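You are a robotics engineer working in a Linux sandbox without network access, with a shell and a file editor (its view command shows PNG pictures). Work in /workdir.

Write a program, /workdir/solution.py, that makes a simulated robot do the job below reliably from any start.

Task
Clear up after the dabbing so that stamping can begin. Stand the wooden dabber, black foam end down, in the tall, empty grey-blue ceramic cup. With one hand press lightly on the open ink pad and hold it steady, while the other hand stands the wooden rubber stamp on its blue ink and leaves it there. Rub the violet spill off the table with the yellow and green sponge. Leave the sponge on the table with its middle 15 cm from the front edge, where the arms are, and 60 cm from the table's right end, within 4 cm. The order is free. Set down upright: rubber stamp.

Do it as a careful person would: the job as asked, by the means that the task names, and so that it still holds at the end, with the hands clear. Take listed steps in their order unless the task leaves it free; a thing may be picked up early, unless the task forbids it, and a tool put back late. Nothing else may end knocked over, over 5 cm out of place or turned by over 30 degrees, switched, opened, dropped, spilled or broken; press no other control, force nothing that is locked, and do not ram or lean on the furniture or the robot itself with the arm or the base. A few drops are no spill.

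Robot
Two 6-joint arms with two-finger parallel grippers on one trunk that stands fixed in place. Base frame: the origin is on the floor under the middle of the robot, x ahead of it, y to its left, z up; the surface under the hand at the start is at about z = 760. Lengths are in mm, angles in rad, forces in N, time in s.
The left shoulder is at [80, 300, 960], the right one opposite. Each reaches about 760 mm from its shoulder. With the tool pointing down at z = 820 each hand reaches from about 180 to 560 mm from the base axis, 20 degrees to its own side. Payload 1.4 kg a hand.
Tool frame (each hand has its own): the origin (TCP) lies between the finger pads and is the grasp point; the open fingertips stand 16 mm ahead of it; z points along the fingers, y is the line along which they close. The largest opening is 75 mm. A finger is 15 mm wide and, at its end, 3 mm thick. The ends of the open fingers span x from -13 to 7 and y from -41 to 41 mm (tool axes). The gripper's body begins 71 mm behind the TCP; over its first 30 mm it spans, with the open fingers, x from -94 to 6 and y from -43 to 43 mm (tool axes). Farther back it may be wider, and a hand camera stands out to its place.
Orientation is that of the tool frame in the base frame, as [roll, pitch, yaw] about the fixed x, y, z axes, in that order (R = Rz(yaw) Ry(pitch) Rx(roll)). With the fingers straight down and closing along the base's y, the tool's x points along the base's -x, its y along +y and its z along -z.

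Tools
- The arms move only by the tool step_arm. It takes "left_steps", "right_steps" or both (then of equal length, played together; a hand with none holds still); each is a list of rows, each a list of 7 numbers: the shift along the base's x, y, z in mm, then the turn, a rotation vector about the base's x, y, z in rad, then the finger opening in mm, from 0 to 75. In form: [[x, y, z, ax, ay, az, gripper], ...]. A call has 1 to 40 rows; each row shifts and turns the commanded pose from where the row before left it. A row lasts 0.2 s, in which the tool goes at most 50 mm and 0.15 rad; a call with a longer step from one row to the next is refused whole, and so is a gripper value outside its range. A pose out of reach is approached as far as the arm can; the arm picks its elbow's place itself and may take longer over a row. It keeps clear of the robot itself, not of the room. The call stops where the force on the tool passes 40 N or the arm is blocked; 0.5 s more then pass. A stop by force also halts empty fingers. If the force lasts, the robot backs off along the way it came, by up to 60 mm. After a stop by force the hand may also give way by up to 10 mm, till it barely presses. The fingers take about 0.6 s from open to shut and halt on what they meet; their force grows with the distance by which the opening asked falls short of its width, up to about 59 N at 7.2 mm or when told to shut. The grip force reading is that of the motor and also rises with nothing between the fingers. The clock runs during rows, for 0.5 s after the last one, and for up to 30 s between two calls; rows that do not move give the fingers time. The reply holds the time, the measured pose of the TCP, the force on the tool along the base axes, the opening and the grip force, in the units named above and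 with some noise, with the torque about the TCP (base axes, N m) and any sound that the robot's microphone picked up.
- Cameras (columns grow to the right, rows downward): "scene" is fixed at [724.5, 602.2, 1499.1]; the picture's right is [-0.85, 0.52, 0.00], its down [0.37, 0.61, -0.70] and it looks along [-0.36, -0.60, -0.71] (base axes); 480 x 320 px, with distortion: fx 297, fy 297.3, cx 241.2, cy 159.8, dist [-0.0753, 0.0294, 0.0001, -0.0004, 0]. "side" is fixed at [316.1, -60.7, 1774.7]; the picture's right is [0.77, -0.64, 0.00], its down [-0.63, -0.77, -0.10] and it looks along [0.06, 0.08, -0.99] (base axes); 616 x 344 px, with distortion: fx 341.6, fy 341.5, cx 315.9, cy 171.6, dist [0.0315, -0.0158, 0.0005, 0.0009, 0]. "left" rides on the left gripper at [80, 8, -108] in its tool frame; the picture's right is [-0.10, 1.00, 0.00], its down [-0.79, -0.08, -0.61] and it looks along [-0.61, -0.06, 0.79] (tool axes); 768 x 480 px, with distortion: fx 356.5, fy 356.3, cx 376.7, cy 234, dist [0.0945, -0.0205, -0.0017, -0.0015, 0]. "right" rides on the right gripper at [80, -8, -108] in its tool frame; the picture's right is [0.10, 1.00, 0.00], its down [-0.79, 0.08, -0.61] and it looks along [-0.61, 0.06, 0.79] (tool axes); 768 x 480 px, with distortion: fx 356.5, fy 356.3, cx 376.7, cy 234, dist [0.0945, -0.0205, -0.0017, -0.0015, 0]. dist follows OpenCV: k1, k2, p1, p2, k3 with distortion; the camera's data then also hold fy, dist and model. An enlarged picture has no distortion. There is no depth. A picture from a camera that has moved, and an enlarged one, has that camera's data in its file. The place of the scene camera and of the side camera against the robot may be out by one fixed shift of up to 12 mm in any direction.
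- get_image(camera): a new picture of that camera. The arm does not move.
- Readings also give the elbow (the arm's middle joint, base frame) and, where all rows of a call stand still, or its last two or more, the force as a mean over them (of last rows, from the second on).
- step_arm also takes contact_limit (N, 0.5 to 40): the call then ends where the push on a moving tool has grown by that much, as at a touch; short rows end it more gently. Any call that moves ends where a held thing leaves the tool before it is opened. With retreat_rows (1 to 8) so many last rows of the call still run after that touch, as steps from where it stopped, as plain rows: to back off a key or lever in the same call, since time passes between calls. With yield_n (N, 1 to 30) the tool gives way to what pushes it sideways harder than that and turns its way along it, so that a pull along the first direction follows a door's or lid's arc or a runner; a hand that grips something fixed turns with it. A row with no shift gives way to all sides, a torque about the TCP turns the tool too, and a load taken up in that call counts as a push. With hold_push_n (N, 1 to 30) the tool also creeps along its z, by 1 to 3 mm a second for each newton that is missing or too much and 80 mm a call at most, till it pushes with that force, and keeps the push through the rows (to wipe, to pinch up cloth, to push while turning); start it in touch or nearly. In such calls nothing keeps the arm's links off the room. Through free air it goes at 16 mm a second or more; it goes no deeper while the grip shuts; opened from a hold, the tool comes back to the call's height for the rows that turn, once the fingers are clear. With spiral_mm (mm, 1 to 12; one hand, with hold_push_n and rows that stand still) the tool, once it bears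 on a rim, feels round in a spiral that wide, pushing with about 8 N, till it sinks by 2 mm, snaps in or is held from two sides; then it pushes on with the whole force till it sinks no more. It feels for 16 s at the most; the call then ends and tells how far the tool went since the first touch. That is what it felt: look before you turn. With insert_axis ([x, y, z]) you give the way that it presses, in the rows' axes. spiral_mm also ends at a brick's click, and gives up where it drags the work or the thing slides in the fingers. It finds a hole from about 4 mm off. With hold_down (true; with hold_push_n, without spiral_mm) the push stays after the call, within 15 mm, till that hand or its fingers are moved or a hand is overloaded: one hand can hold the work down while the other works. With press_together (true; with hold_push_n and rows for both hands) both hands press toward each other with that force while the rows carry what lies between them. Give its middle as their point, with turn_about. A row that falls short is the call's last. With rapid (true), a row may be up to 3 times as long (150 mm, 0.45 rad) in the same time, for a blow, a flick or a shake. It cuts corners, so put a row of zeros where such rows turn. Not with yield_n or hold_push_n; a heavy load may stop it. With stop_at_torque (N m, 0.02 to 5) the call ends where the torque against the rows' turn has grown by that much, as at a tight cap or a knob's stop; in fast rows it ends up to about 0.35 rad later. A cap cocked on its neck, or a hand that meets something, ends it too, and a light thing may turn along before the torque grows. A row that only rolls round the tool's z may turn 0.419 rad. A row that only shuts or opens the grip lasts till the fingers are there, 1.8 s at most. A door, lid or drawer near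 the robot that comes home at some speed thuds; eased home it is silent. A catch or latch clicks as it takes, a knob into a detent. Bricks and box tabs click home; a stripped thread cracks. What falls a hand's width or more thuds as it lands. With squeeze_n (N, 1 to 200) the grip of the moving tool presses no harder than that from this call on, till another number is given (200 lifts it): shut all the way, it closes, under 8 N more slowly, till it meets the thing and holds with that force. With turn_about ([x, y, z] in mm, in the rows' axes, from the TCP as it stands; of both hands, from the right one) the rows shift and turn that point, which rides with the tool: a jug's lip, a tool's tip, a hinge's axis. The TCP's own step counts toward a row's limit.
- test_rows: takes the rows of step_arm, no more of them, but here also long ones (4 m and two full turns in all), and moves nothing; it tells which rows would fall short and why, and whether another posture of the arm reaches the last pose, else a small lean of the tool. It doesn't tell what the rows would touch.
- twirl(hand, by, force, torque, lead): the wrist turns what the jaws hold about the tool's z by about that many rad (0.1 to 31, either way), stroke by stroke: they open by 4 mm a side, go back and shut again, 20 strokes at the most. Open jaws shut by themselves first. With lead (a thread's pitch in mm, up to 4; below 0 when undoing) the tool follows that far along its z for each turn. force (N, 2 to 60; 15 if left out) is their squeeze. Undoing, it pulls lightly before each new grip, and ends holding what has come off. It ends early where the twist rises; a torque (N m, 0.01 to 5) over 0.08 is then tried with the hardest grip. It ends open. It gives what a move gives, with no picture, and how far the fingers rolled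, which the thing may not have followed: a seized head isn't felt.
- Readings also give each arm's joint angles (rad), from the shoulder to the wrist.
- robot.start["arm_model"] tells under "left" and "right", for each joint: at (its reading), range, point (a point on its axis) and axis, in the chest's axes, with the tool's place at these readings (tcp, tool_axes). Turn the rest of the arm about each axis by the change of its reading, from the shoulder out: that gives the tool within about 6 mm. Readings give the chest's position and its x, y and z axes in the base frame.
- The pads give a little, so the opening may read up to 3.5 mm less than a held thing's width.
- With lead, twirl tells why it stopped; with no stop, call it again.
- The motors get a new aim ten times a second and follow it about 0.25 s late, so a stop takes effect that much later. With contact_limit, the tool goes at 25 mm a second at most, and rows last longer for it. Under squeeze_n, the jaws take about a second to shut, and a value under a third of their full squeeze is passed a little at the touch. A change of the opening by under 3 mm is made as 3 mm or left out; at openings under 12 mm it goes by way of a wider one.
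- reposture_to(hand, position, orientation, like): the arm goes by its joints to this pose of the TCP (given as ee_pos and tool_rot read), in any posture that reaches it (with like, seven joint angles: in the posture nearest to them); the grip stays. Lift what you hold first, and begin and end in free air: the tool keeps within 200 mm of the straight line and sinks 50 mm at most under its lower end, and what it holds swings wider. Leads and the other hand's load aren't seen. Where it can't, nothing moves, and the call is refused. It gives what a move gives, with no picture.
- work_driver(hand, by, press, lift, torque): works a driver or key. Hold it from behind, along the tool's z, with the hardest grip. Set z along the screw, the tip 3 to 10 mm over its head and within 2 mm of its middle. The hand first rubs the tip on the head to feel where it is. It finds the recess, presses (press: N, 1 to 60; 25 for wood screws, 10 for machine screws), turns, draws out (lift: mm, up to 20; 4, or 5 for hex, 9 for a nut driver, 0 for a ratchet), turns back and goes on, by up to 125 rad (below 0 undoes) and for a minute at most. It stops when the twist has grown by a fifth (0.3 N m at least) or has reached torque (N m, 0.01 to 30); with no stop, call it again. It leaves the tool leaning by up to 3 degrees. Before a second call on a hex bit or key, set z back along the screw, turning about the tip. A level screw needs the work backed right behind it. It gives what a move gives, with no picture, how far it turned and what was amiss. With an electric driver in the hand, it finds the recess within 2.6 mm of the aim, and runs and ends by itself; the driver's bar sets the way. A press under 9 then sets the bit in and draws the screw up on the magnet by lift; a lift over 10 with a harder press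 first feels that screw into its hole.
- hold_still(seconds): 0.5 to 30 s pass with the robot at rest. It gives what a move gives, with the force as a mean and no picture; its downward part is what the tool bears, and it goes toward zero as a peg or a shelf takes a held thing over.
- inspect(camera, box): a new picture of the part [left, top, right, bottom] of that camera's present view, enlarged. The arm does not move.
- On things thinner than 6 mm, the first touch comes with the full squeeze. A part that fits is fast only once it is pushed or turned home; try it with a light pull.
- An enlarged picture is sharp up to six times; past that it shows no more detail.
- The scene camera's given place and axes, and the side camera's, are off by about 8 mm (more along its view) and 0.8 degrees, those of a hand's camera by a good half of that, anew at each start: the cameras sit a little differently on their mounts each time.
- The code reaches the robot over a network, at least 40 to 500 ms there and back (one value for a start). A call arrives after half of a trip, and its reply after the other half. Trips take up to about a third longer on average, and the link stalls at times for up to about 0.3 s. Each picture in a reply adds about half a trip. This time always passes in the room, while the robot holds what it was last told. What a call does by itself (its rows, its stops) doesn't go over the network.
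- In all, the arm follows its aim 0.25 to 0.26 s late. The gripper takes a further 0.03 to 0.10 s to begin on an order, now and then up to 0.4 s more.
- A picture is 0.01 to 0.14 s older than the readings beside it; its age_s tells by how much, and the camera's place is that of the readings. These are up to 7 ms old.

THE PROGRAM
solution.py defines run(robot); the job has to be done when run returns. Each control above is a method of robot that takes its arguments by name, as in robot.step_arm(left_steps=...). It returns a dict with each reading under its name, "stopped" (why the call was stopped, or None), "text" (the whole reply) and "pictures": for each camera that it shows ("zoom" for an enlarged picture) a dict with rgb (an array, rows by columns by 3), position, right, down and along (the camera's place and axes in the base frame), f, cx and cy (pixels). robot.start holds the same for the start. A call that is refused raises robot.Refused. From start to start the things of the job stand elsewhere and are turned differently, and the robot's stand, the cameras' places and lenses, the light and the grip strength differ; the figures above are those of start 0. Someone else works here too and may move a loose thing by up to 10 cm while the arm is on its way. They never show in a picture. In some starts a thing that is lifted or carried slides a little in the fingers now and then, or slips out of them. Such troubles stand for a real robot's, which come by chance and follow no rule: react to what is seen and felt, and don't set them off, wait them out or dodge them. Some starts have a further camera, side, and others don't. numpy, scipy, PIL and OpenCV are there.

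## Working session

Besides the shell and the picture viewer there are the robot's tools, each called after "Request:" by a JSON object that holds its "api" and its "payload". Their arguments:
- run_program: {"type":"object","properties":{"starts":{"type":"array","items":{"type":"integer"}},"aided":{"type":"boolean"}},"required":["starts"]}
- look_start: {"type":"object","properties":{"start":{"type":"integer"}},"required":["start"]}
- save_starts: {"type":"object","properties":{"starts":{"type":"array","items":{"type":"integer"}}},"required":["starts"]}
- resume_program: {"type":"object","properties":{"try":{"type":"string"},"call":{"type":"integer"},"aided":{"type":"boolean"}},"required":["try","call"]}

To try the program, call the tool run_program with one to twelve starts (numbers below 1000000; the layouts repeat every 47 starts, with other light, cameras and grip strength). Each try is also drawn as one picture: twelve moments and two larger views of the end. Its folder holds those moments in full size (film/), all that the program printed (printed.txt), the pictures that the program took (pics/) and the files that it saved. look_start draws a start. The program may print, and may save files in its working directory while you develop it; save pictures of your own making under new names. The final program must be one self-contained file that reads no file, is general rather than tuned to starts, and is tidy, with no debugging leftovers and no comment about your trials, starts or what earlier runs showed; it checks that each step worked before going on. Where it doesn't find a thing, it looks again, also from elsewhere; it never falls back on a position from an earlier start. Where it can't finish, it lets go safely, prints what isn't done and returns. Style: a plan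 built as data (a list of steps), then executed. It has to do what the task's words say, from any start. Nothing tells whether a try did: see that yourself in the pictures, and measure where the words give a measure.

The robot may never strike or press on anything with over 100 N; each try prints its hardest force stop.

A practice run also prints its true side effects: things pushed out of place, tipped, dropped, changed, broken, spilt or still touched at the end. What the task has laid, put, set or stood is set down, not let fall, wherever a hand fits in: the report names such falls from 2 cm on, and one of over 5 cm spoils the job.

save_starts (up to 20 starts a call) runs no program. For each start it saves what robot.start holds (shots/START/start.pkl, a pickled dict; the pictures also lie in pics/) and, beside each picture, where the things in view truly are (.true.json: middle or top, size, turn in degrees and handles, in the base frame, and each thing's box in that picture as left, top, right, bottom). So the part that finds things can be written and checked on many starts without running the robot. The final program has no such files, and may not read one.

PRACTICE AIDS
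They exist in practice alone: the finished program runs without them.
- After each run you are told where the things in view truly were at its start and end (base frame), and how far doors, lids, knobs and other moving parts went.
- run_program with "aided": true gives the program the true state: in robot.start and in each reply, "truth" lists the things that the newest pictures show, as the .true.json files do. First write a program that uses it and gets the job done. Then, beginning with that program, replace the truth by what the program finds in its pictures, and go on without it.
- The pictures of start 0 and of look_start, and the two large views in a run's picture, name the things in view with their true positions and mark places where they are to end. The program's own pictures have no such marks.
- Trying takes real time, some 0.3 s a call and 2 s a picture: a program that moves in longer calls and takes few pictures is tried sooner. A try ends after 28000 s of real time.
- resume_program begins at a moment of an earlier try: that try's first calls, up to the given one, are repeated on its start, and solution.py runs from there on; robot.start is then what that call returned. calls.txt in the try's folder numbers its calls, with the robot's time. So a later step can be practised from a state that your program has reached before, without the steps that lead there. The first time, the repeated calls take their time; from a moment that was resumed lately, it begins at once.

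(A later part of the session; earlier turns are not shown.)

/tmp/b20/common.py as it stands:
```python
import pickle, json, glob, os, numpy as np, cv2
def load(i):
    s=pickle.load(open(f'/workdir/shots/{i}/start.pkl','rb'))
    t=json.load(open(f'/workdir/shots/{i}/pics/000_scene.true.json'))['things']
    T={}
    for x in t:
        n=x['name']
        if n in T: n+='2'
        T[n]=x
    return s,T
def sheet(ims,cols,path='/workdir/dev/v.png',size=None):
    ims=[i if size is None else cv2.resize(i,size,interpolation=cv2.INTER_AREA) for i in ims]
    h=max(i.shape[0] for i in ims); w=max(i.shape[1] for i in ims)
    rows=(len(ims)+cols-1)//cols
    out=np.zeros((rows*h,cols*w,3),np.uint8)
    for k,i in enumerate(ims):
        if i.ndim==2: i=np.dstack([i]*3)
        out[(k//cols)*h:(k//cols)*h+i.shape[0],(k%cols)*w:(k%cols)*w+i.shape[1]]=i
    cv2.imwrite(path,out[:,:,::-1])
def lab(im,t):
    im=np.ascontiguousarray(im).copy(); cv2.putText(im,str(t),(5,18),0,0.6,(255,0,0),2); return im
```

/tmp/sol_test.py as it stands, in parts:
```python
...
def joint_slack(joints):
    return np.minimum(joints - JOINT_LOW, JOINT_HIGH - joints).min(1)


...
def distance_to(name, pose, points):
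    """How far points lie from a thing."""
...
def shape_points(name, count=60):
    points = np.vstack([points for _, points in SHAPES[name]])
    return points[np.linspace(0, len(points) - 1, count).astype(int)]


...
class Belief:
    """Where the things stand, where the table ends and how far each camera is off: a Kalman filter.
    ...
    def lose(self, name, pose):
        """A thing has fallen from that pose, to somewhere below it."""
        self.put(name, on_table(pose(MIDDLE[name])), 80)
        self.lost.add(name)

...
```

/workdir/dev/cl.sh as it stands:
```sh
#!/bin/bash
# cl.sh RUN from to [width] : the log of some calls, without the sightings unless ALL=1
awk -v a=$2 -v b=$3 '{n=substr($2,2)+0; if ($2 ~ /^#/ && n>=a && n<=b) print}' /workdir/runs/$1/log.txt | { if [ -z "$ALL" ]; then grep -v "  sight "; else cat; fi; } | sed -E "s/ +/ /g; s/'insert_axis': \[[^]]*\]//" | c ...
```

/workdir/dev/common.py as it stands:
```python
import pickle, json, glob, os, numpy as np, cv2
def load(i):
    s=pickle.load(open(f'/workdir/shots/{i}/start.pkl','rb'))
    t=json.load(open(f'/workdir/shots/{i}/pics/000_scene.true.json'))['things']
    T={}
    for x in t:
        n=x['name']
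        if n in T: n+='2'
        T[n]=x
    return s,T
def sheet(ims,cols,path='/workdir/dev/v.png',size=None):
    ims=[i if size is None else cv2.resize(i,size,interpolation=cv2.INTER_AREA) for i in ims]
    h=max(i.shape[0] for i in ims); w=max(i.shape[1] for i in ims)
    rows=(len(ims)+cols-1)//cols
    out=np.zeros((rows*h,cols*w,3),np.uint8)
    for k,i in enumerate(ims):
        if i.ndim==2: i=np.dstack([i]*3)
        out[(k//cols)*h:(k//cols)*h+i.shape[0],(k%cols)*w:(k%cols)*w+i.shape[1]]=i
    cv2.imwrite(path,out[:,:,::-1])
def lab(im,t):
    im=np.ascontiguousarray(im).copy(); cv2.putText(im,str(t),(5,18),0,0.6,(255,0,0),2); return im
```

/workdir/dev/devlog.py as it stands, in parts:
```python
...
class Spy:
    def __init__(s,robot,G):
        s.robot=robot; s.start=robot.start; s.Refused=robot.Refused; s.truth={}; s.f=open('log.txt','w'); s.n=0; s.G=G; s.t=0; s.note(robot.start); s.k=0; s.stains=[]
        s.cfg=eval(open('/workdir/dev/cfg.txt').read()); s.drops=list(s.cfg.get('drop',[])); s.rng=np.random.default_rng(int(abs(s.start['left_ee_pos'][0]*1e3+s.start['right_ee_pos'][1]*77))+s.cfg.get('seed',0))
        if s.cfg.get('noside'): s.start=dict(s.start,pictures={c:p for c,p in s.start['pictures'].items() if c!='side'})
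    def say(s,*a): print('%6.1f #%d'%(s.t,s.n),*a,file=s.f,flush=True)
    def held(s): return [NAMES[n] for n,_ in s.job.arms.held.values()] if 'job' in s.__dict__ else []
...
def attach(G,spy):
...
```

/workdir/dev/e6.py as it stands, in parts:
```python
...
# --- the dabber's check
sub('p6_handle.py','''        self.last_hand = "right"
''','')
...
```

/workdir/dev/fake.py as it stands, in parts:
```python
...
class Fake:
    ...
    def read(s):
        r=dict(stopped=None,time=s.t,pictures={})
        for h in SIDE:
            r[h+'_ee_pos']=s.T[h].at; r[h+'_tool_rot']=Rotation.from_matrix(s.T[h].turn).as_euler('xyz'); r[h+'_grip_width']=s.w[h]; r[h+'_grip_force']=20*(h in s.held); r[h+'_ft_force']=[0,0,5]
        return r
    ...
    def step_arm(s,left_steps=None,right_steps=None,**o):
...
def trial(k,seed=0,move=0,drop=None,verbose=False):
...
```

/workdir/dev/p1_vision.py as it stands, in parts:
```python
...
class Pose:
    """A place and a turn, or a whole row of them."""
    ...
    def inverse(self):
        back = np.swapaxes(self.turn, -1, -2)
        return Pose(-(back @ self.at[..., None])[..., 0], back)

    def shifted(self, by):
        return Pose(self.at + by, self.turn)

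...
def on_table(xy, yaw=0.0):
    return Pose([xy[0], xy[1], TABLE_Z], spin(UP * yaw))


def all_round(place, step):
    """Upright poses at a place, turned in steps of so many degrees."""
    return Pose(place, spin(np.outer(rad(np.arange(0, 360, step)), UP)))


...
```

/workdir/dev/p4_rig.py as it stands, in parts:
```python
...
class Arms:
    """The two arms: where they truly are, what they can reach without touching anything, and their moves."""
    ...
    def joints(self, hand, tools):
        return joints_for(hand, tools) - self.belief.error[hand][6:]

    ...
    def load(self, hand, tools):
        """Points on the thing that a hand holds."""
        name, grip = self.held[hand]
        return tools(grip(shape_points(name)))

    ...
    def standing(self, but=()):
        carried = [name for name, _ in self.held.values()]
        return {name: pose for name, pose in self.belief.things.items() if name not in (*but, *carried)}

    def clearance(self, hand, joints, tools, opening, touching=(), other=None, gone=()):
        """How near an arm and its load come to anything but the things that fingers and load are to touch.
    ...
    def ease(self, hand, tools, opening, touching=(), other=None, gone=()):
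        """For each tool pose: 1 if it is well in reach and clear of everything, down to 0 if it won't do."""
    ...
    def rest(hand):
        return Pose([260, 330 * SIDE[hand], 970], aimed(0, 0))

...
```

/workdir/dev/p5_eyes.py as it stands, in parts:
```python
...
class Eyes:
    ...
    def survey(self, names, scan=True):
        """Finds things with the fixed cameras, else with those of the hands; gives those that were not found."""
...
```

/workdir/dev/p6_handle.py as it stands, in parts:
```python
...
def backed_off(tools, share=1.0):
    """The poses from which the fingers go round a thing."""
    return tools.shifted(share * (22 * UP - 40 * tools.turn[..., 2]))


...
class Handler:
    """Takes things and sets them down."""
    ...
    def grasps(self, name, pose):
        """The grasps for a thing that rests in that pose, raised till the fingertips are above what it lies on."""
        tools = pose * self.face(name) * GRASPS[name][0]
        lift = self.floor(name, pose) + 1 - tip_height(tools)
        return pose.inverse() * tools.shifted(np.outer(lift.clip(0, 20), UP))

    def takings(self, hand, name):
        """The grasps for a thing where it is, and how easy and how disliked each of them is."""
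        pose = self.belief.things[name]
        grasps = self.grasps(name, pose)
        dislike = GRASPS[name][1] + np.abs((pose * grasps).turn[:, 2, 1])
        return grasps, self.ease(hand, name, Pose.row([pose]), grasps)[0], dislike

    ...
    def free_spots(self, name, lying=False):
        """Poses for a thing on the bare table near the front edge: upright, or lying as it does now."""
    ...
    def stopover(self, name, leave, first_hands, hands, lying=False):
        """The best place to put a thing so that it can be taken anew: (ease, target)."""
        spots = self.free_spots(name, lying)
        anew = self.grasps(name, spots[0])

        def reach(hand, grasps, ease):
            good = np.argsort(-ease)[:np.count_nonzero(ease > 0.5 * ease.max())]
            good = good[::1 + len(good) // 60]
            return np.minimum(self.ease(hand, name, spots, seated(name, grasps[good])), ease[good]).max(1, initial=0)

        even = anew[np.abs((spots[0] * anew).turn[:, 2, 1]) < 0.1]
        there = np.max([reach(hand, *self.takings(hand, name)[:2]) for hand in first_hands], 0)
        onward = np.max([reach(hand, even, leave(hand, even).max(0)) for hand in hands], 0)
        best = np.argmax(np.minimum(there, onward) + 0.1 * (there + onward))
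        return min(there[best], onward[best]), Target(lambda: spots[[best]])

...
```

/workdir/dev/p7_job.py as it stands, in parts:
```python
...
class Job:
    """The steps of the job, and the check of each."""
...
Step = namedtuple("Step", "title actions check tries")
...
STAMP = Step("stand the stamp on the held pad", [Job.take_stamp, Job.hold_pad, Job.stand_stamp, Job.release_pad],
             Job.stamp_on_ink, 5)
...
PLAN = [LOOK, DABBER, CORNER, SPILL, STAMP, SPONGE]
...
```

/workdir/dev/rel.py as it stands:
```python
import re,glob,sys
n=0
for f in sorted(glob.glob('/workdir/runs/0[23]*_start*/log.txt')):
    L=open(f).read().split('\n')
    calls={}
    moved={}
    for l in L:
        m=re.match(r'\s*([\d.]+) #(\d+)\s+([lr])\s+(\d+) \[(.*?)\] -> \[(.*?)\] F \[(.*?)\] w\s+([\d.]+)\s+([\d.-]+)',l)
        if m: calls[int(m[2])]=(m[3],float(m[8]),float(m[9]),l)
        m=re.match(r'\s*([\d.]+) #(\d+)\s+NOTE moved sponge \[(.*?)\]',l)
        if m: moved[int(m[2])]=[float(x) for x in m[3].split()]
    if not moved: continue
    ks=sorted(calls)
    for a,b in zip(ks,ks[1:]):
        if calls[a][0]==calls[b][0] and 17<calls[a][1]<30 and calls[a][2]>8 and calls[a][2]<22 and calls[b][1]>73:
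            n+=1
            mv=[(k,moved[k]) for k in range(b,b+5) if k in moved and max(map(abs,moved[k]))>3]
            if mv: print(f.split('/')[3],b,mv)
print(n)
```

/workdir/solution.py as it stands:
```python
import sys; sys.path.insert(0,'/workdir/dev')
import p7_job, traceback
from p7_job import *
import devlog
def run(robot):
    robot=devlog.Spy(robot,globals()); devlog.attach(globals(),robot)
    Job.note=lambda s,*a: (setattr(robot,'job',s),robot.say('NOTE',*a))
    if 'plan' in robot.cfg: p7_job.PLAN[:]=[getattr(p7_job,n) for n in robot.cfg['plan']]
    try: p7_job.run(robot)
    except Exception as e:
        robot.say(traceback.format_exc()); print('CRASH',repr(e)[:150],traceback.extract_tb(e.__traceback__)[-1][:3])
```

```bash
cd /workdir; grep -l "slipped" runs/*/log.txt runs/*/printed.txt | xargs -n1 dirname | sort -u | while read d; do echo $d $(grep -c forced $d/log.txt 2>/dev/null) $(grep -ho "the [a-z]* slipped" $d/printed.txt | sort | uniq -c | tr '\n' ' '); done; sleep 200; cat /tmp/bash_jobs.1000/8ca57929b583/stdout | tail -n +22 | cut -c1-150
```

```text
runs/024_start115 0 1 the dabber slipped
runs/025_start118 3 1 the dabber slipped 1 the sponge slipped 1 the stamp slipped
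runs/025_start119 3 1 the dabber slipped 1 the sponge slipped 1 the stamp slipped
runs/025_start120 3 1 the dabber slipped 1 the sponge slipped 1 the stamp slipped
runs/025_start122 3 1 the dabber slipped 1 the sponge slipped 1 the stamp slipped
3/0 --++ t333 cpu15 [618. 230. 789.] z[ 0.6 -0.8 -0.1] x[-0.1  0.1 -1. ] the dabber slipped out of the fingers; the dabber is out of reach; the pad ca
5/0 -+++ t247 cpu12 [672.  77. 780.] z[-0.1  1.  -0.1] x[ 0.  -0.1 -1. ] the dabber slipped out of the fingers; the dabber is out of reach; stand the 
6/0 --++ t329 cpu25 [629.  76. 789.] z[ 0.1  1.  -0.1] x[-0.  -0.1 -1. ] the dabber slipped out of the fingers; the dabber is out of reach; the pad ca
8/0 -+++ t293 cpu14 [619. -22. 780.] z[ 0.   1.  -0.1] x[-0.  -0.1 -1. ] the dabber slipped out of the fingers; the dabber is out of reach; stand the 
9/0 -+++ t260 cpu10 [594. 202. 780.] z[ 0.7 -0.7 -0.1] x[-0.1  0.1 -1. ] the dabber slipped out of the fingers; the dabber is out of reach; stand the 
12/0 --++ t322 cpu12 [651. 109. 789.] z[ 1.   0.2 -0.1] x[-0.1 -0.  -1. ] the dabber slipped out of the fingers; the dabber is out of reach; the pad c
16/0 -+++ t257 cpu8 [637. 149. 780.] z[ 0.9  0.4 -0.1] x[-0.1 -0.  -1. ] the dabber slipped out of the fingers; the dabber is out of reach; stand the 
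17/0 --++ t334 cpu17 [689.  28. 789.] z[-0.7 -0.7 -0.1] x[ 0.1  0.1 -1. ] the dabber slipped out of the fingers; the dabber is out of reach; the pad c
18/0 -+++ t265 cpu8 [647.  84. 780.] z[ 0.7 -0.7 -0.1] x[-0.1  0.1 -1. ] the dabber slipped out of the fingers; the dabber is out of reach; stand the 
19/0 -+++ t260 cpu10 [587. 127. 780.] z[ 1.   0.2 -0.1] x[-0.1 -0.  -1. ] the dabber slipped out of the fingers; the dabber is out of reach; stand the
21/0 --++ t313 cpu17 [675. 152. 789.] z[ 0.7 -0.7 -0.1] x[-0.1  0.1 -1. ] the dabber slipped out of the fingers; the dabber is out of reach; the pad c
24/0 -+++ t262 cpu13 [718. 167. 789.] z[-0.2 -1.  -0.1] x[ 0.   0.1 -1. ] the dabber slipped out of the fingers; the dabber is out of reach; stand the
25/0 -+++ t255 cpu9 [603. 149. 780.] z[ 0.7  0.7 -0.1] x[-0.1 -0.1 -1. ] the dabber slipped out of the fingers; the dabber is out of reach; stand the 
31/0 --++ t309 cpu25 [514.  67. 789.] z[ 0.8  0.5 -0.1] x[-0.1 -0.1 -1. ] the dabber slipped out of the fingers; the dabber is out of reach; the pad c
32/0 -+++ t266 cpu7 [682. 133. 780.] z[ 0.9  0.4 -0.1] x[-0.1 -0.  -1. ] the dabber slipped out of the fingers; the dabber is out of reach; stand the 
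40/0 -+++ t258 cpu12 [601.  74. 780.] z[ 0.7  0.7 -0.1] x[-0.1 -0.1 -1. ] the dabber slipped out of the fingers; the dabber is out of reach; stand the
44/0 -+++ t263 cpu6 [612.  80. 780.] z[ 0.8  0.6 -0.1] x[-0.1 -0.1 -1. ] the dabber slipped out of the fingers; the dabber is out of reach; stand the 
30 of 47
```

```bash
cd /workdir/dev; cat > dbg.py <<'EOF'
import os; os.environ['ONPAD']='1'
import fake,sys
from p7_job import *
so=Handler.stopover
def stop(s,name,leave,first,hands,lying=False):
    r=so(s,name,leave,first,hands,lying)
    sys.__stdout__.write('%s lying=%s %.2f take %s\n'%(name,lying,r[0],[round(s.takings(h,name)[1].max(),2) for h in SIDE])); return r
Handler.stopover=stop
for k in map(int,sys.argv[2:]):
    print(fake.trial(k,0,0,sys.argv[1])[1][:120])
EOF
OMP_NUM_THREADS=1 python3 dbg.py stamp 20 13 0 22 | uniq
```

```text
stamp lying=False 0.00 take [np.float64(0.93), np.float64(0.0)]
stamp lying=True 0.00 take [np.float64(0.93), np.float64(0.0)]
stamp lying=False 0.00 take [np.float64(0.93), np.float64(0.0)]
stamp lying=True 0.00 take [np.float64(0.93), np.float64(0.0)]
stamp lying=False 0.00 take [np.float64(0.93), np.float64(0.0)]
stamp lying=True 0.00 take [np.float64(0.93), np.float64(0.0)]
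stamp lying=False 0.00 take [np.float64(0.93), np.float64(0.0)]
stamp lying=True 0.00 take [np.float64(0.93), np.float64(0.0)]
20/0 +-++ t190 cpu11 [505. 143. 810.] z[ 0.8  0.5 -0.3] x[-0.3 -0.2 -0.9] the stamp slipped out of the fingers; the stam
stamp lying=False 0.00 take [np.float64(0.71), np.float64(0.0)]
stamp lying=True 0.00 take [np.float64(0.71), np.float64(0.0)]
stamp lying=False 0.00 take [np.float64(0.71), np.float64(0.0)]
stamp lying=True 0.00 take [np.float64(0.71), np.float64(0.0)]
stamp lying=False 0.00 take [np.float64(0.71), np.float64(0.0)]
stamp lying=True 0.00 take [np.float64(0.71), np.float64(0.0)]
stamp lying=False 0.00 take [np.float64(0.71), np.float64(0.0)]
stamp lying=True 0.00 take [np.float64(0.71), np.float64(0.0)]
13/0 +-++ t163 cpu9 [552. 164. 801.] z[ 0.8  0.5 -0.3] x[-0.3 -0.2 -0.9] the stamp slipped out of the fingers; the stamp
stamp lying=False 0.00 take [np.float64(0.0), np.float64(0.0)]
stamp lying=True 0.00 take [np.float64(0.0), np.float64(0.0)]
stamp lying=False 0.00 take [np.float64(0.0), np.float64(0.0)]
stamp lying=True 0.00 take [np.float64(0.0), np.float64(0.0)]
stamp lying=False 0.00 take [np.float64(0.0), np.float64(0.0)]
stamp lying=True 0.00 take [np.float64(0.0), np.float64(0.0)]
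stamp lying=False 0.00 take [np.float64(0.0), np.float64(0.0)]
stamp lying=True 0.00 take [np.float64(0.0), np.float64(0.0)]
0/0 +-++ t192 cpu9 [597.  36. 801.] z[ 0.8 -0.5 -0.3] x[-0.3  0.2 -0.9] the stamp slipped out of the fingers; the stamp 
stamp lying=False 0.00 take [np.float64(0.0), np.float64(0.0)]
stamp lying=True 0.00 take [np.float64(0.0), np.float64(0.0)]
stamp lying=False 0.00 take [np.float64(0.0), np.float64(0.0)]
stamp lying=True 0.00 take [np.float64(0.0), np.float64(0.0)]
stamp lying=False 0.00 take [np.float64(0.0), np.float64(0.0)]
stamp lying=True 0.00 take [np.float64(0.0), np.float64(0.0)]
stamp lying=False 0.00 take [np.float64(0.0), np.float64(0.0)]
stamp lying=True 0.00 take [np.float64(0.0), np.float64(0.0)]
22/0 +-++ t203 cpu12 [588.  42. 781.] z[0.2 1.  0. ] x[-1.   0.2  0. ] the stamp slipped out of the fingers; the stamp i
```

```bash
cd /workdir/dev; cat > dbg.py <<'EOF'
import os; os.environ['ONPAD']='1'
import fake,sys
from p7_job import *
so=Handler.stopover
def stop(s,name,leave,first,hands,lying=False):
    r=so(s,name,leave,first,hands,lying)
    if lying:
        P=lambda *a: print(*a,file=sys.__stdout__)
        spots=s.free_spots(name,True); anew=s.grasps(name,spots[0]); even=anew[np.abs((spots[0]*anew).turn[:,2,1])<.1]
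        P(len(spots),len(even),np.unique(spots.at.round(-1)[::8],axis=0).tolist())
        for h in SIDE:
            g,e,_=s.takings(h,name); l=leave(h,even).max(0)
            P(h,'take',(e>0).sum(),'there',s.ease(h,name,spots,g[e>0]).max(initial=0) if e.any() else 0,'leave',(l>0).sum(),l.max(),'onward',s.ease(h,name,spots,even[l>0]).max() if l.any() else 0)
            T=s.belief.things[name]*g[e>0]; P(T.at[::8],T.turn[::8,:,2])
        raise SystemExit
    return r
Handler.stopover=stop
for k in map(int,sys.argv[2:]):
    print(fake.trial(k,0,0,sys.argv[1])[1][:120])
EOF
OMP_NUM_THREADS=1 python3 dbg.py stamp 20; ./fk -d stamp | cut -c1-150
```

```text
80 76 [[330.0, -360.0, 800.0], [330.0, 60.0, 800.0], [330.0, 120.0, 800.0], [330.0, 180.0, 800.0], [330.0, 240.0, 800.0], [380.0, 60.0, 800.0], [380.0, 240.0, 800.0], [470.0, -360.0, 800.0], [510.0, -360.0, 800.0], [510.0, -180.0, 800.0]]
left take 6 there 1.0 leave 40 1.0 onward 0.8994417416382063
[[553.  170.3 794.7]] [[ 0.2  0.1 -1. ]]
right take 0 there 0 leave 38 1.0 onward 0.0
[] []
2/0 +-++ t203 cpu9 [437. 242. 796.] z[ 0.5  0.8 -0.3] x[-0.2 -0.3 -0.9] the stamp slipped out of the fingers; the stamp is out of reach; stand the sta
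6/0 +-++ t199 cpu10 [451. 349. 796.] z[ 0.8 -0.4 -0.3] x[-0.3  0.2 -0.9] the stamp slipped out of the fingers; the stamp is out of reach; stand the st
7/0 +-++ t193 cpu8 [660. 134. 776.] z[0.9 0.5 0. ] x[-0.5  0.9  0. ] the stamp slipped out of the fingers; the stamp is out of reach; stand the stamp 
11/0 +-++ t191 cpu7 [503. 221. 796.] z[ 0.6  0.7 -0.3] x[-0.2 -0.3 -0.9] the stamp slipped out of the fingers; the stamp is out of reach; stand the st
13/0 +-++ t163 cpu10 [626. 485. 776.] z[ 0.1 -1.   0. ] x[1.  0.1 0. ] the stamp slipped out of the fingers; the stamp is out of reach; stand the stam
16/0 +-++ t203 cpu6 [506. 310. 796.] z[ 0.1 -0.9 -0.3] x[-0.1  0.3 -0.9] the stamp slipped out of the fingers; the stamp is out of reach; stand the st
17/0 +-++ t200 cpu7 [537. 131. 796.] z[ 0.7  0.6 -0.3] x[-0.2 -0.2 -0.9] the stamp slipped out of the fingers; the stamp is out of reach; stand the st
20/0 +-++ t190 cpu12 [326. 291. 796.] z[ 0.9  0.3 -0.3] x[-0.3 -0.1 -0.9] the stamp slipped out of the fingers; the stamp is out of reach; stand the s
29/0 +-++ t170 cpu9 [444. 199. 796.] z[ 0.6  0.7 -0.3] x[-0.2 -0.3 -0.9] the stamp slipped out of the fingers; the stamp is out of reach; stand the st
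35/0 +-++ t201 cpu13 [547. 160. 796.] z[ 0.8 -0.5 -0.3] x[-0.3  0.2 -0.9] the stamp slipped out of the fingers; the stamp is out of reach; stand the s
43/0 +-++ t197 cpu9 [366. 303. 796.] z[-0.   0.9 -0.3] x[ 0.  -0.3 -0.9] the stamp slipped out of the fingers; the stamp is out of reach; stand the st
44/0 +-++ t196 cpu5 [678. 275. 796.] z[-0.2 -0.9 -0.3] x[ 0.1  0.3 -0.9] the stamp slipped out of the fingers; the stamp is out of reach; stand the st
46/0 +-++ t193 cpu9 [550. 240. 796.] z[ 0.8  0.5 -0.3] x[-0.3 -0.2 -0.9] the stamp slipped out of the fingers; the stamp is out of reach; stand the st
34 of 47
```

```bash
cd /workdir/dev; python3 - <<'EOF'
def sub(f,old,new):
    s=open(f).read(); assert s.count(old)==1,(f,old,s.count(old)); open(f,'w').write(s.replace(old,new))
sub('p6_handle.py','''        """The best place to put a thing so that it can be taken anew: (ease, target)."""
''','''        """The best place to put a thing so that it can be taken anew: (ease, target).

        For one that lies it is some gain to have its top point more toward the robot.
        """
''')
sub('p6_handle.py','''        best = np.argmax(np.minimum(there, onward)''','''        onward = np.maximum(onward, lying * (0.25 - 0.14 * spots.turn[:, 0, 2]))
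        best = np.argmax(np.minimum(there, onward)''')
EOF
./fk -d stamp | cut -c1-150; ./fk -d dabber | cut -c1-150
```

```text
7/0 +-++ t193 cpu9 [660. 134. 776.] z[0.9 0.5 0. ] x[-0.5  0.9  0. ] the stamp slipped out of the fingers; the stamp is out of reach; stand the stamp 
13/0 +-++ t163 cpu12 [626. 485. 776.] z[ 0.1 -1.   0. ] x[1.  0.1 0. ] the stamp slipped out of the fingers; the stamp is out of reach; stand the stam
35/0 +-++ t201 cpu14 [547. 160. 796.] z[ 0.8 -0.5 -0.3] x[-0.3  0.2 -0.9] the stamp slipped out of the fingers; the stamp is out of reach; stand the s
44/0 +-++ t196 cpu6 [678. 275. 796.] z[-0.2 -0.9 -0.3] x[ 0.1  0.3 -0.9] the stamp slipped out of the fingers; the stamp is out of reach; stand the st
43 of 47
3/0 -+++ t252 cpu6 [607. -73. 775.] z[ 1.   0.2 -0.1] x[-0.1 -0.  -1. ] the dabber slipped out of the fingers; the dabber is out of reach; stand the d
8/0 -+++ t294 cpu8 [ 566. -214.  775.] z[ 0.6  0.8 -0.1] x[-0.1 -0.1 -1. ] the dabber slipped out of the fingers; the dabber is out of reach; stand th
21/0 -+++ t241 cpu6 [ 654. -116.  775.] z[-0.8  0.6 -0.1] x[ 0.1 -0.1 -1. ] the dabber slipped out of the fingers; the dabber is out of reach; stand t
22/0 -+++ t256 cpu12 [ 397. -209.  775.] z[-0.9  0.4 -0.1] x[ 0.1 -0.  -1. ] the dabber slipped out of the fingers; the dabber is out of reach; stand 
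27/0 -+++ t264 cpu9 [453.  15. 775.] z[-0.5  0.9 -0.1] x[ 0.1 -0.1 -1. ] the dabber slipped out of the fingers; the dabber is out of reach; stand the 
36/0 -+++ t261 cpu7 [581. -84. 775.] z[ 0.6  0.8 -0.1] x[-0.1 -0.1 -1. ] the dabber slipped out of the fingers; the dabber is out of reach; stand the 
41/0 -+++ t263 cpu8 [ 540. -108.  775.] z[ 0.4  0.9 -0.1] x[-0.  -0.1 -1. ] the dabber slipped out of the fingers; the dabber is out of reach; stand t
42/0 -+++ t258 cpu6 [ 480. -230.  775.] z[ 0.2  1.  -0.1] x[-0.  -0.1 -1. ] the dabber slipped out of the fingers; the dabber is out of reach; stand t
39 of 47
```

```bash
cd /workdir/dev; cat > dbg.py <<'EOF'
import fake,sys
from p7_job import *
so=Handler.stopover
P=lambda *a: print(*a,file=sys.__stdout__)
class Out(BaseException): pass
def stop(s,name,leave,first,hands,lying=False):
    r=so(s,name,leave,first,hands,lying)
    if lying and r[0]<.11:
        pose=s.belief.things[name]; pts=pose(shape_points(name))
        P('  dist',{n:round(distance_to(n,p,pts).min()) for n,p in s.arms.standing([name]).items()},'front',s.arms.front.inverse()(pts)[:,0].min().round())
        for h in SIDE:
            g=s.grasps(name,pose); T=pose*g; T=T[np.abs(T.turn[:,2,1])<.3]; j=s.arms.joints(h,T); ok=joint_slack(j)>0
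            P('  ',h,'take',s.takings(h,name)[1].max().round(2),'reach',ok.sum(),[s.arms.ease(h,T[ok],o,[name]).max(initial=0).round(2) for o in (46,30,20)])
        raise Out
    return r
Handler.stopover=stop
for k in map(int,sys.argv[2:]):
    P(k)
    try: print(fake.trial(k,0,0,sys.argv[1])[1][:120])
    except Out: pass
EOF
OMP_NUM_THREADS=1 python3 dbg.py dabber 3 8 21 22 27 36 41 42 | sed 's/np.float64//g'
```

```text
3
  dist {'stamp': 239, 'cup': 7, 'pad': 195, 'sponge': 253} front 216.0
   left take 0.0 reach 0 [(0.0), (0.0), (0.0)]
   right take 0.0 reach 2 [(0.0), (0.0), (0.0)]
8
  dist {'stamp': 366, 'cup': 10, 'pad': 106, 'sponge': 68} front 218.0
   left take 0.0 reach 0 [(0.0), (0.0), (0.0)]
   right take 0.0 reach 12 [(0.0), (0.0), (0.0)]
21
  dist {'stamp': 297, 'cup': 8, 'pad': 114, 'sponge': 119} front 236.0
   left take 0.0 reach 32 [(0.0), (0.0), (0.0)]
   right take 0.0 reach 44 [(0.0), (0.0), (0.0)]
22
  dist {'stamp': 454, 'cup': 91, 'pad': 236, 'sponge': 8} front 16.0
   left take 0.0 reach 37 [(0.0), (0.0), (0.13)]
   right take 0.0 reach 91 [(0.0), (0.0), (0.13)]
27
  dist {'stamp': 181, 'cup': 163, 'pad': 16, 'sponge': 150} front 110.0
   left take 0.0 reach 48 [(0.0), (0.0), (0.0)]
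   right take 0.0 reach 49 [(0.0), (0.0), (0.0)]
36
  dist {'stamp': 316, 'cup': 12, 'pad': 128, 'sponge': 170} front 233.0
   left take 0.0 reach 0 [(0.0), (0.0), (0.0)]
   right take 0.0 reach 5 [(0.0), (0.0), (0.0)]
41
  dist {'stamp': 317, 'cup': 11, 'pad': 72, 'sponge': 143} front 241.0
   left take 0.0 reach 0 [(0.0), (0.0), (0.0)]
   right take 0.0 reach 12 [(0.0), (0.0), (0.0)]
42
  dist {'stamp': 344, 'cup': 74, 'pad': 223, 'sponge': 15} front 130.0
   left take 0.0 reach 21 [(0.0), (0.0), (0.0)]
   right take 0.0 reach 60 [(0.0), (0.16), (0.31)]
```

```bash
cd /workdir; cat > dev/exp_res.py <<'EOF'
import sys; sys.path.insert(0,'/workdir/dev')
import p7_job, traceback
from p7_job import *
import devlog
class Pre:
    def __init__(s,robot):
        s.r=robot; s.Refused=robot.Refused
        st=robot.step_arm(left_steps=[[0]*6+[75]]*5,right_steps=[[0]*6+[75]]*5); pics={}
        for c in('left','right','scene','side'):
            try: pics[c]=robot.get_image(camera=c)['pictures'][c]
            except robot.Refused: pass
        s.start=dict(st,pictures=pics)
    def __getattr__(s,n): return getattr(s.r,n)
def run(robot):
    robot=devlog.Spy(Pre(robot),globals()); devlog.attach(globals(),robot)
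    Job.note=lambda s,*a: (setattr(robot,'job',s),robot.say('NOTE',*a))
    def look(job):
        job.eyes.survey(['cup','pad','sponge'],scan=False)
        job.belief.lose('stamp',job.belief.things['pad']); job.eyes.survey(['stamp'],scan=False)
        job.arms.front=Pose([288,0,760],np.eye(3)); job.spill=[1]
    p7_job.PLAN[:]=[Step('look',[look],Job.all_found,1),STAMP]
    try: p7_job.run(robot)
    except Exception as e:
        robot.say(traceback.format_exc()); print('CRASH',repr(e)[:150],traceback.extract_tb(e.__traceback__)[-1][:3])
EOF
cp dev/exp_res.py solution.py
```

```text
(no output)
```

Request:
{"api": "resume_program", "payload": {"try": "041_start300070", "call": 183, "aided": true}}

```text
start 300070: the program ran to its end; ended at 501 s after 106 calls; force stops 0; side effects: none; picture: runs/042_start300070/film.png
truly, at the start (base frame, mm): varnish dabber middle [460.0, -3.0, 810.0], turned 116.0 degrees; brush pot middle [510.0, -134.0, 807.0], turned 7.0 degrees; rubber stamp middle [443.0, 300.0, 799.0], turned 125.0 degrees; ink pad middle [591.0, 44.0, 768.0], turned -39.0 degrees; ink pad top [568.0, 16.0, 774.0], turned -39.0 degrees; sponge middle [327.0, -246.0, 776.0]; craft table top [688.0, -100.0, 760.0], turned -90.0 degrees; yellow wide brush middle [660.0, 359.0, 765.0], turned 3.0 degrees; paint palette middle [694.0, -297.0, 765.0], turned -89.0 degrees; turntable plate middle [700.0, 230.0, 801.0], turned to -0.0 degrees (shut 0.0, open 360.0); old silver disc middle [640.0, 480.0, 761.0], turned -78.0 degrees; painting turntable middle [700.0, 230.0, 776.0], turned -90.0 degrees; paint rag middle [637.0, -516.0, 761.0], its own corners [[556.0, -449.0, 761.0], [575.0, -596.0, 763.0], [717.0, -581.0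, 767.0], [704.0, -436.0, 762.0]], 100% lying open; yellow wide brush bristles middle [753.0, 364.0, 766.0], turned to 0.3 degrees (shut 0.0, open 65.0); half-painted disc middle [746.0, -119.0, 761.0], turned 12.0 degrees; rinse jar middle [770.0, -465.0, 805.0], turned -90.0 degrees
truly, at the end (base frame, mm): varnish dabber middle [510.0, -133.0, 816.0], turned 110.0 degrees; brush pot middle [510.0, -134.0, 807.0], turned 7.0 degrees; rubber stamp middle [557.0, 22.0, 813.0], turned -47.0 degrees; ink pad middle [582.0, 46.0, 768.0], turned -45.0 degrees; ink pad top [556.0, 20.0, 774.0], turned -45.0 degrees; sponge middle [442.0, -309.0, 776.0]; craft table top [688.0, -100.0, 760.0], turned -90.0 degrees; yellow wide brush middle [660.0, 359.0, 765.0], turned 3.0 degrees; old silver disc middle [640.0, 480.0, 761.0], turned -78.0 degrees
truly, parts that move: turntable plate turns from 0 (shut) to 360 (open) degrees: -0 at the start, -0 to -0 on the way, -0 at the end; yellow wide brush bristles turns from 0 (shut) to 65 (open) degrees: 0.3 at the start, 0.3 to 0.3 on the way, 0.3 at the end; brown flat brush bristles turns from 0 (shut) to 65 (open) degrees: 0.2 at the start, 0.2 to 0.2 on the way, 0.2 at the end; red liner brush bristles turns from 0 (shut) to 65 (open) degrees: 0.8 at the start, 0.8 to 0.8 on the way, 0.8 at the end
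```

```bash
cd /workdir/dev; ./cl.sh 041_start300048 122 137 200; python3 rel.py | grep "^04"
```

```text
 195.5 #122 r 6 [18. 7.7 30.1] -> [467.5 -39.4 809.9] F [-6.4 -4.3 1.8] w 25.9 15.6 
 196.9 #123 r 3 [-4.2 -7.1 22.8] -> [462.2 -47.9 822.3] F [ 5.5 5.1 -1.1] w 25.9 15.8 
 196.9 #124 look 16 right None 0.00 cam [0.9 0.1 0.3] [-0.6 0.8 -0.9 1.8 -0.3 -0.1] load 0.36 at [-5.9 -0. 26.6] axis [ 9.5 0. -99.5] err [-2.7 3.7 7.9]
 203.4 #125 r 24 [ 31.1 -215.5 5.6] -> [ 495.8 -260.3 840.3] F [3.1 0.2 2.4] w 25.9 15.6 
 204.5 #126 r 1 [ -2.5 -3.1 -12.4] -> [ 490.8 -264.7 828. ] F [-5.3 -0.1 -0.6] w 25.9 15.5 
 204.5 #127 look 17 right None 0.00 cam [0.3 0. 0.1] [-0.6 0.8 -0.9 1.8 -0.3 -0.1] load 0.33 at [-5.9 -0. 26.6] axis [ 9.5 0. -99.5] err [-3.1 -5. 4. ]
 206.3 #128 r 1 [3.1 1.3 0. ] -> [ 493.7 -263.6 825.4] F [-7.6 -1.2 0.2] w 25.9 15.9 
 207.7 #129 r 3 [ 0.2 0.2 -23.3] -> [ 495.5 -263.6 803.9] F [ 0.5 -0.1 1.6] w 25.9 15.5 
 211.2 #130 r 13 [0. 0. 0.] -> [ 496.2 -263.8 791.3] F [-2.1 0.6 3.8] w 25.9 16.5 {'hold_push_n': 2.2, } 
 218.6 #131 NOTE moved sponge [ 0. 1. -3.] to [ 497. -262. 776.] tilt None
 218.6 #131 r 4 [0. 0. 0.] -> [ 495.8 -263.6 793.2] F [-2.2 -0.9 0.4] w 74.9 0.0 
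 220.3 #132 r 4 [-0.1 -0. 39.9] -> [ 489.1 -265.6 810.3] F [ 0.6 0.4 -3.3] w 74.9 0.0 
 221.8 #133 NOTE moved sponge [20. -7. -1.] to [ 518. -270. 776.] tilt None
 221.8 #133 r 3 [ 6.6 2. 22.8] -> [ 497.1 -263.2 832.1] F [-3.1 -1.1 -1.9] w 74.9 0.0 
 225.4 #134 r 14 [-233.7 -64.1 135.7] -> [ 270.9 -328.3 976.7] F [4.1 0.5 2. ] w 74.9 0.1 
 225.4 #136 NOTE stains scene [0, 68, 47736]
```

```bash
cd /workdir; cat > dev/exp_rel.py <<'EOF'
import numpy as np, cv2
def sp(r):
    for t in r.get('truth',[]):
        if 'sponge' in t.get('name',''): return np.round(t['centre']).tolist(),np.round(t['corners'])[:,:2].tolist(),t['top_z']
def run(robot):
    n=[0]
    def show(tag,r):
        p=robot.get_image(camera='right'); n[0]+=1; r=dict(r,truth=p.get('truth',[]))
        cv2.imwrite('e%02d.jpg'%n[0],p['pictures']['right']['rgb'][:,:,::-1])
        print(tag,np.round(r['right_ee_pos'],1),np.round(r['right_tool_rot'],2),r['right_grip_width'],sp(r))
    show('start',robot.start)
    show('open',robot.step_arm(right_steps=[[0]*6+[w] for w in (38,50,63,75)]))
    show('rise',robot.step_arm(right_steps=[[0,0,10,0,0,0,75]]*4))
    for k in range(3): show('rise2',robot.step_arm(right_steps=[[2.2,.7,7.6,0,0,0,75]]))
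EOF
cp dev/exp_rel.py solution.py
```

```text
(no output)
```

Request:
{"api": "resume_program", "payload": {"try": "041_start300048", "call": 130, "aided": true}}

```text
start 300048: the program ran to its end; ended at 221 s after 11 calls; force stops 0; side effects: none; picture: runs/043_start300048/film.png
truly, at the start (base frame, mm): varnish dabber middle [439.0, 257.0, 810.0], turned -12.0 degrees; brush pot middle [576.0, -99.0, 807.0], turned 2.0 degrees; rubber stamp middle [593.0, 351.0, 799.0], turned 142.0 degrees; ink pad middle [640.0, 63.0, 768.0], turned 167.0 degrees; ink pad top [648.0, 98.0, 774.0], turned 167.0 degrees; sponge middle [442.0, -217.0, 776.0]; craft table top [738.0, -50.0, 760.0], turned -90.0 degrees; paint rag middle [687.0, -466.0, 761.0], its own corners [[606.0, -399.0, 761.0], [625.0, -546.0, 763.0], [767.0, -531.0, 767.0], [754.0, -386.0, 762.0]], 100% lying open; yellow wide brush middle [710.0, 409.0, 765.0], turned 3.0 degrees; turntable plate middle [750.0, 280.0, 801.0], turned to -0.0 degrees (shut 0.0, open 360.0); paint palette middle [744.0, -247.0, 765.0], turned -89.0 degrees; painting turntable middle [750.0, 280.0, 776.0], turned -90.0 degrees; old silver disc middle [690.0, 530.0, 761.0], turned -78.0 degrees; yellow wide brush bristles middle [803.0, 414.0, 766.0], turned to 0.3 degrees (shut 0.0, open 65.0); rinse jar middle [820.0, -415.0, 805.0], turned -90.0 degrees
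truly, at the end (base frame, mm): varnish dabber middle [581.0, -107.0, 816.0], turned -50.0 degrees; brush pot middle [576.0, -101.0, 807.0], turned 1.0 degrees; rubber stamp middle [593.0, 351.0, 799.0], turned 142.0 degrees; ink pad middle [640.0, 63.0, 768.0], turned 167.0 degrees; ink pad top [648.0, 98.0, 774.0], turned 167.0 degrees; sponge middle [496.0, -262.0, 776.0]; craft table top [738.0, -50.0, 760.0], turned -90.0 degrees; paint palette middle [744.0, -247.0, 765.0], turned -89.0 degrees; paint rag middle [687.0, -466.0, 761.0], its own corners [[606.0, -399.0, 761.0], [625.0, -546.0, 763.0], [767.0, -531.0, 767.0], [754.0, -386.0, 762.0]], 100% lying open; rinse jar middle [820.0, -415.0, 805.0], turned -90.0 degrees; half-painted disc middle [796.0, -69.0, 761.0], turned 12.0 degrees; brown flat brush middle [840.0, -92.0, 765.0], turned 121.0 degrees; brown flat brush bristles middle [795.0, -18.0, 766.0], turned to 0.2 degrees (shut 0.0, open 65.0)
truly, parts that move: turntable plate turns from 0 (shut) to 360 (open) degrees: -0 at the start, -0 to -0 on the way, -0 at the end; yellow wide brush bristles turns from 0 (shut) to 65 (open) degrees: 0.3 at the start, 0.3 to 0.3 on the way, 0.3 at the end; brown flat brush bristles turns from 0 (shut) to 65 (open) degrees: 0.2 at the start, 0.2 to 0.2 on the way, 0.2 at the end
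start [ 496.4 -263.7  791.3] [-3.12 -0.06 -2.09] 25.9 ([497.0, -263.0, 779.0], [[545.0, -244.0], [488.0, -213.0], [449.0, -282.0], [506.0, -314.0]], 797.0)
open [ 495.6 -263.3  793.5] [-3.12 -0.06 -2.09] 74.9 ([498.0, -262.0, 776.0], [[546.0, -238.0], [493.0, -208.0], [449.0, -287.0], [502.0, -316.0]], 792.0)
rise [ 489.3 -265.5  810.6] [-3.14 -0.08 -2.09] 74.9 ([496.0, -262.0, 776.0], [[545.0, -239.0], [494.0, -208.0], [447.0, -285.0], [499.0, -316.0]], 792.0)
rise2 [ 491.8 -264.9  818. ] [-3.14 -0.08 -2.09] 74.9 ([496.0, -262.0, 776.0], [[545.0, -239.0], [494.0, -208.0], [447.0, -285.0], [499.0, -316.0]], 792.0)
rise2 [ 495.5 -263.7  828.9] [-3.14 -0.08 -2.08] 74.9 ([496.0, -262.0, 776.0], [[545.0, -239.0], [494.0, -208.0], [447.0, -285.0], [499.0, -316.0]], 792.0)
rise2 [ 499.5 -263.9  839.4] [-3.13 -0.07 -2.09] 74.9 ([496.0, -262.0, 776.0], [[545.0, -239.0], [494.0, -208.0], [447.0, -285.0], [499.0, -316.0]], 792.0)
```

```bash
cd /workdir/dev; python3 - <<'EOF'
from common import *
import glob
fs=sorted(glob.glob('/workdir/runs/043_start300048/e*.jpg'))
sheet([cv2.imread(f)[40:400,180:620,::-1] for f in fs],3,size=(400,327))
EOF
```

```text
(no output)
```

View /workdir/dev/v.png

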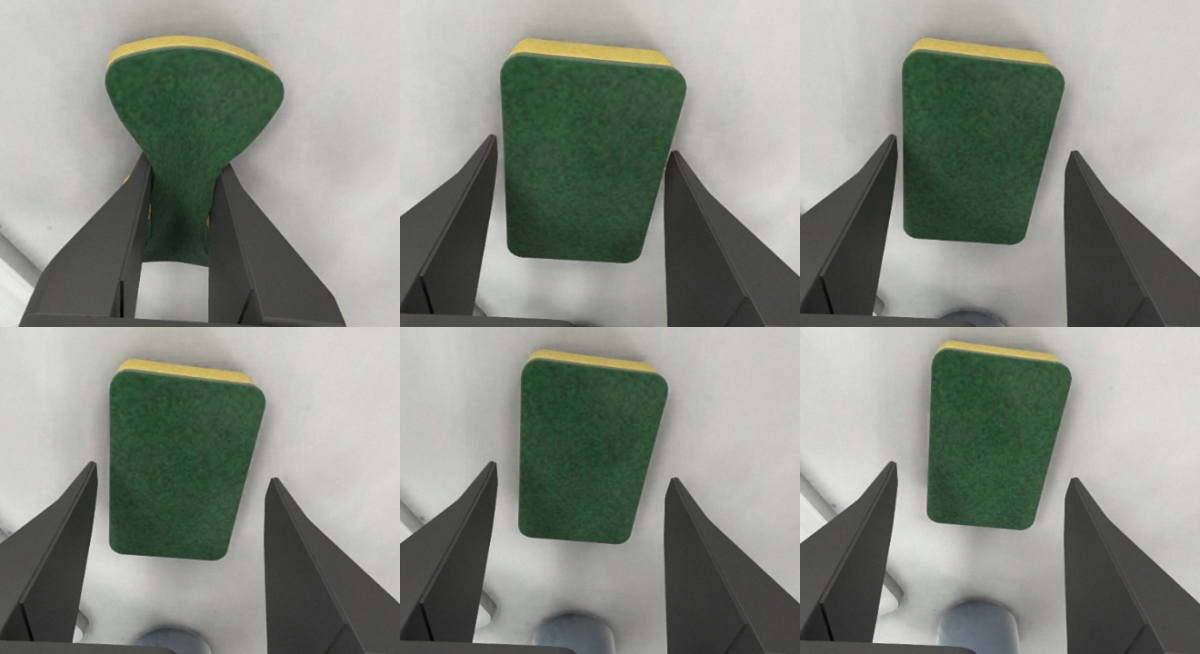

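```bash
cd /workdir/dev; cat > rec48.py <<'EOF'
from p7_job import *
np.set_printoptions(linewidth=200,suppress=True,precision=2)
def rd(h,T,w): return {h+'_ee_pos':T.at,h+'_tool_rot':Rotation.from_matrix(T.turn).as_euler('xyz'),h+'_grip_width':w}
r=Pose([496.4,-263.7,791.3],Rotation.from_euler('xyz',[-3.12,-.06,-2.09]).as_matrix())
class Rb: start={**rd('left',Arms.rest('left'),75),**rd('right',r,26)}
b=Belief(); a=Arms(Rb,b)
b.put('cup',on_table([576,-100,0]),3); b.put('pad',on_table([640,63,0],rad(167)),3); b.put('sponge',on_table([497,-263,0],rad(60)),3); b.put('stamp',on_table([593,351,0],rad(125)),3)
a.front=Pose([338,0,760],np.eye(3))
g=r.inverse()*b.things['sponge']; a.held['right']='sponge',g
tools=all_round(np.array([497,-263,760.]),15)*g.inverse()
j=a.joints('right',tools)
for k in range(24):
    T=tools[[k]]
    print(round(np.degrees(np.arctan2(T.turn[0,1,0],T.turn[0,0,0]))),j[k],[ (joint_slack(a.joints('right',s))[0].round(2),a.clearance('right',a.joints('right',s),s,75,('sponge',None))[0].round()) for s in(T,T.shifted(40*UP),backed_off(T))])
print(JOINT_LOW,JOINT_HIGH)
EOF
python3 rec48.py | sed 's/np.float64//g'; grep -n "NOTE rub" ../runs/041_start300048/log.txt | cut -c1-220; python3 - <<'EOF'
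import json,glob,numpy as np
for f in sorted(glob.glob('/workdir/runs/041_start300048/pics/*right.json'))[12:20]:
    j=json.load(open(f)); print(f[-14:],j['position'],round(np.degrees(np.arctan2(j['right'][1],j['right'][0]))))
EOF
```

```text
-180 [ 0.08  1.07  0.98  1.16 -0.02  0.08] [((0.37), (48.0)), ((0.25), (50.0)), ((0.16), (50.0))]
-165 [ 0.11  1.06  1.    1.14 -0.03 -0.15] [((0.39), (43.0)), ((0.27), (50.0)), ((0.18), (50.0))]
-150 [ 0.14  1.03  1.05  1.11 -0.04 -0.39] [((0.42), (35.0)), ((0.3), (42.0)), ((0.22), (50.0))]
-135 [ 0.16  0.99  1.13  1.06 -0.05 -0.63] [((0.47), (40.0)), ((0.35), (46.0)), ((0.27), (50.0))]
-120 [ 0.18  0.94  1.23  1.   -0.06 -0.87] [((0.53), (48.0)), ((0.41), (50.0)), ((0.34), (50.0))]
-105 [ 0.2   0.88  1.33  0.94 -0.06 -1.12] [((0.59), (45.0)), ((0.48), (50.0)), ((0.4), (50.0))]
-90 [ 0.21  0.83  1.43  0.87 -0.06 -1.37] [((0.66), (37.0)), ((0.54), (44.0)), ((0.47), (50.0))]
-75 [ 0.21  0.78  1.53  0.81 -0.06 -1.63] [((0.42), (39.0)), ((0.42), (46.0)), ((0.42), (50.0))]
-60 [ 0.2   0.73  1.62  0.75 -0.05 -1.9 ] [((0.15), (48.0)), ((0.15), (50.0)), ((0.15), (50.0))]
-45 [ 0.18  0.68  1.7   0.71 -0.04 -2.18] [((-0.13), (48.0)), ((-0.13), (50.0)), ((-0.13), (50.0))]
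-30 [ 0.15  0.65  1.75  0.68 -0.02 -2.47] [((-0.42), (48.0)), ((-0.42), (50.0)), ((-0.42), (50.0))]
-15 [ 0.12  0.63  1.79  0.66 -0.   -2.76] [((-0.71), (48.0)), ((-0.71), (50.0)), ((-0.71), (50.0))]
0 [ 0.09  0.63  1.8   0.65  0.02 -3.06] [((-1.01), (48.0)), ((-1.01), (50.0)), ((-1.01), (50.0))]
15 [0.05 0.63 1.79 0.67 0.03 2.93] [((-0.88), (48.0)), ((-0.88), (50.0)), ((-0.87), (50.0))]
30 [0.02 0.65 1.75 0.7  0.05 2.63] [((-0.58), (48.0)), ((-0.58), (50.0)), ((-0.58), (50.0))]
45 [-0.01  0.69  1.69  0.74  0.06  2.34] [((-0.29), (48.0)), ((-0.29), (50.0)), ((-0.29), (50.0))]
60 [-0.03  0.73  1.61  0.79  0.06  2.06] [((-0.01), (48.0)), ((-0.01), (50.0)), ((-0.01), (50.0))]
75 [-0.04  0.78  1.52  0.85  0.06  1.79] [((0.26), (48.0)), ((0.26), (50.0)), ((0.26), (50.0))]
90 [-0.04  0.83  1.42  0.91  0.06  1.53] [((0.52), (48.0)), ((0.5), (50.0)), ((0.43), (50.0))]
105 [-0.03  0.89  1.32  0.97  0.05  1.27] [((0.56), (48.0)), ((0.44), (50.0)), ((0.36), (50.0))]
120 [-0.02  0.94  1.22  1.03  0.04  1.03] [((0.5), (48.0)), ((0.38), (50.0)), ((0.3), (50.0))]
135 [0.   0.99 1.12 1.08 0.03 0.78] [((0.45), (48.0)), ((0.33), (50.0)), ((0.24), (50.0))]
150 [0.03 1.03 1.05 1.12 0.01 0.55] [((0.41), (48.0)), ((0.28), (50.0)), ((0.2), (50.0))]
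165 [ 0.06  1.06  1.    1.15 -0.    0.31] [((0.38), (48.0)), ((0.26), (50.0)), ((0.16), (50.0))]
[-2.3  -1.2   0.61 -1.53 -1.39 -2.05] [2.3  2.   2.94 1.53 1.39 2.05]
112: 106.4 #72 NOTE rub [0.  0.  0.  0.  0.  0.  0.  0.  0.  0.  0.  0.  0.  0.  0.  0.  0.  0.  0.  0.  0.2 0.9 0.  0. ]
189_right.json [463.2, 108.7, 903.9] 45
191_right.json [485.2, 123.5, 839.7] 44
224_right.json [456.9, -381.1, 967.0] 163
226_right.json [478.4, -381.5, 930.0] 163
229_right.json [479.1, -377.4, 906.7] 163
234_right.json [481.9, -372.5, 909.5] 163
237_right.json [390.8, -269.4, 910.2] 97
246_right.json [406.4, -130.0, 937.3] 41
```

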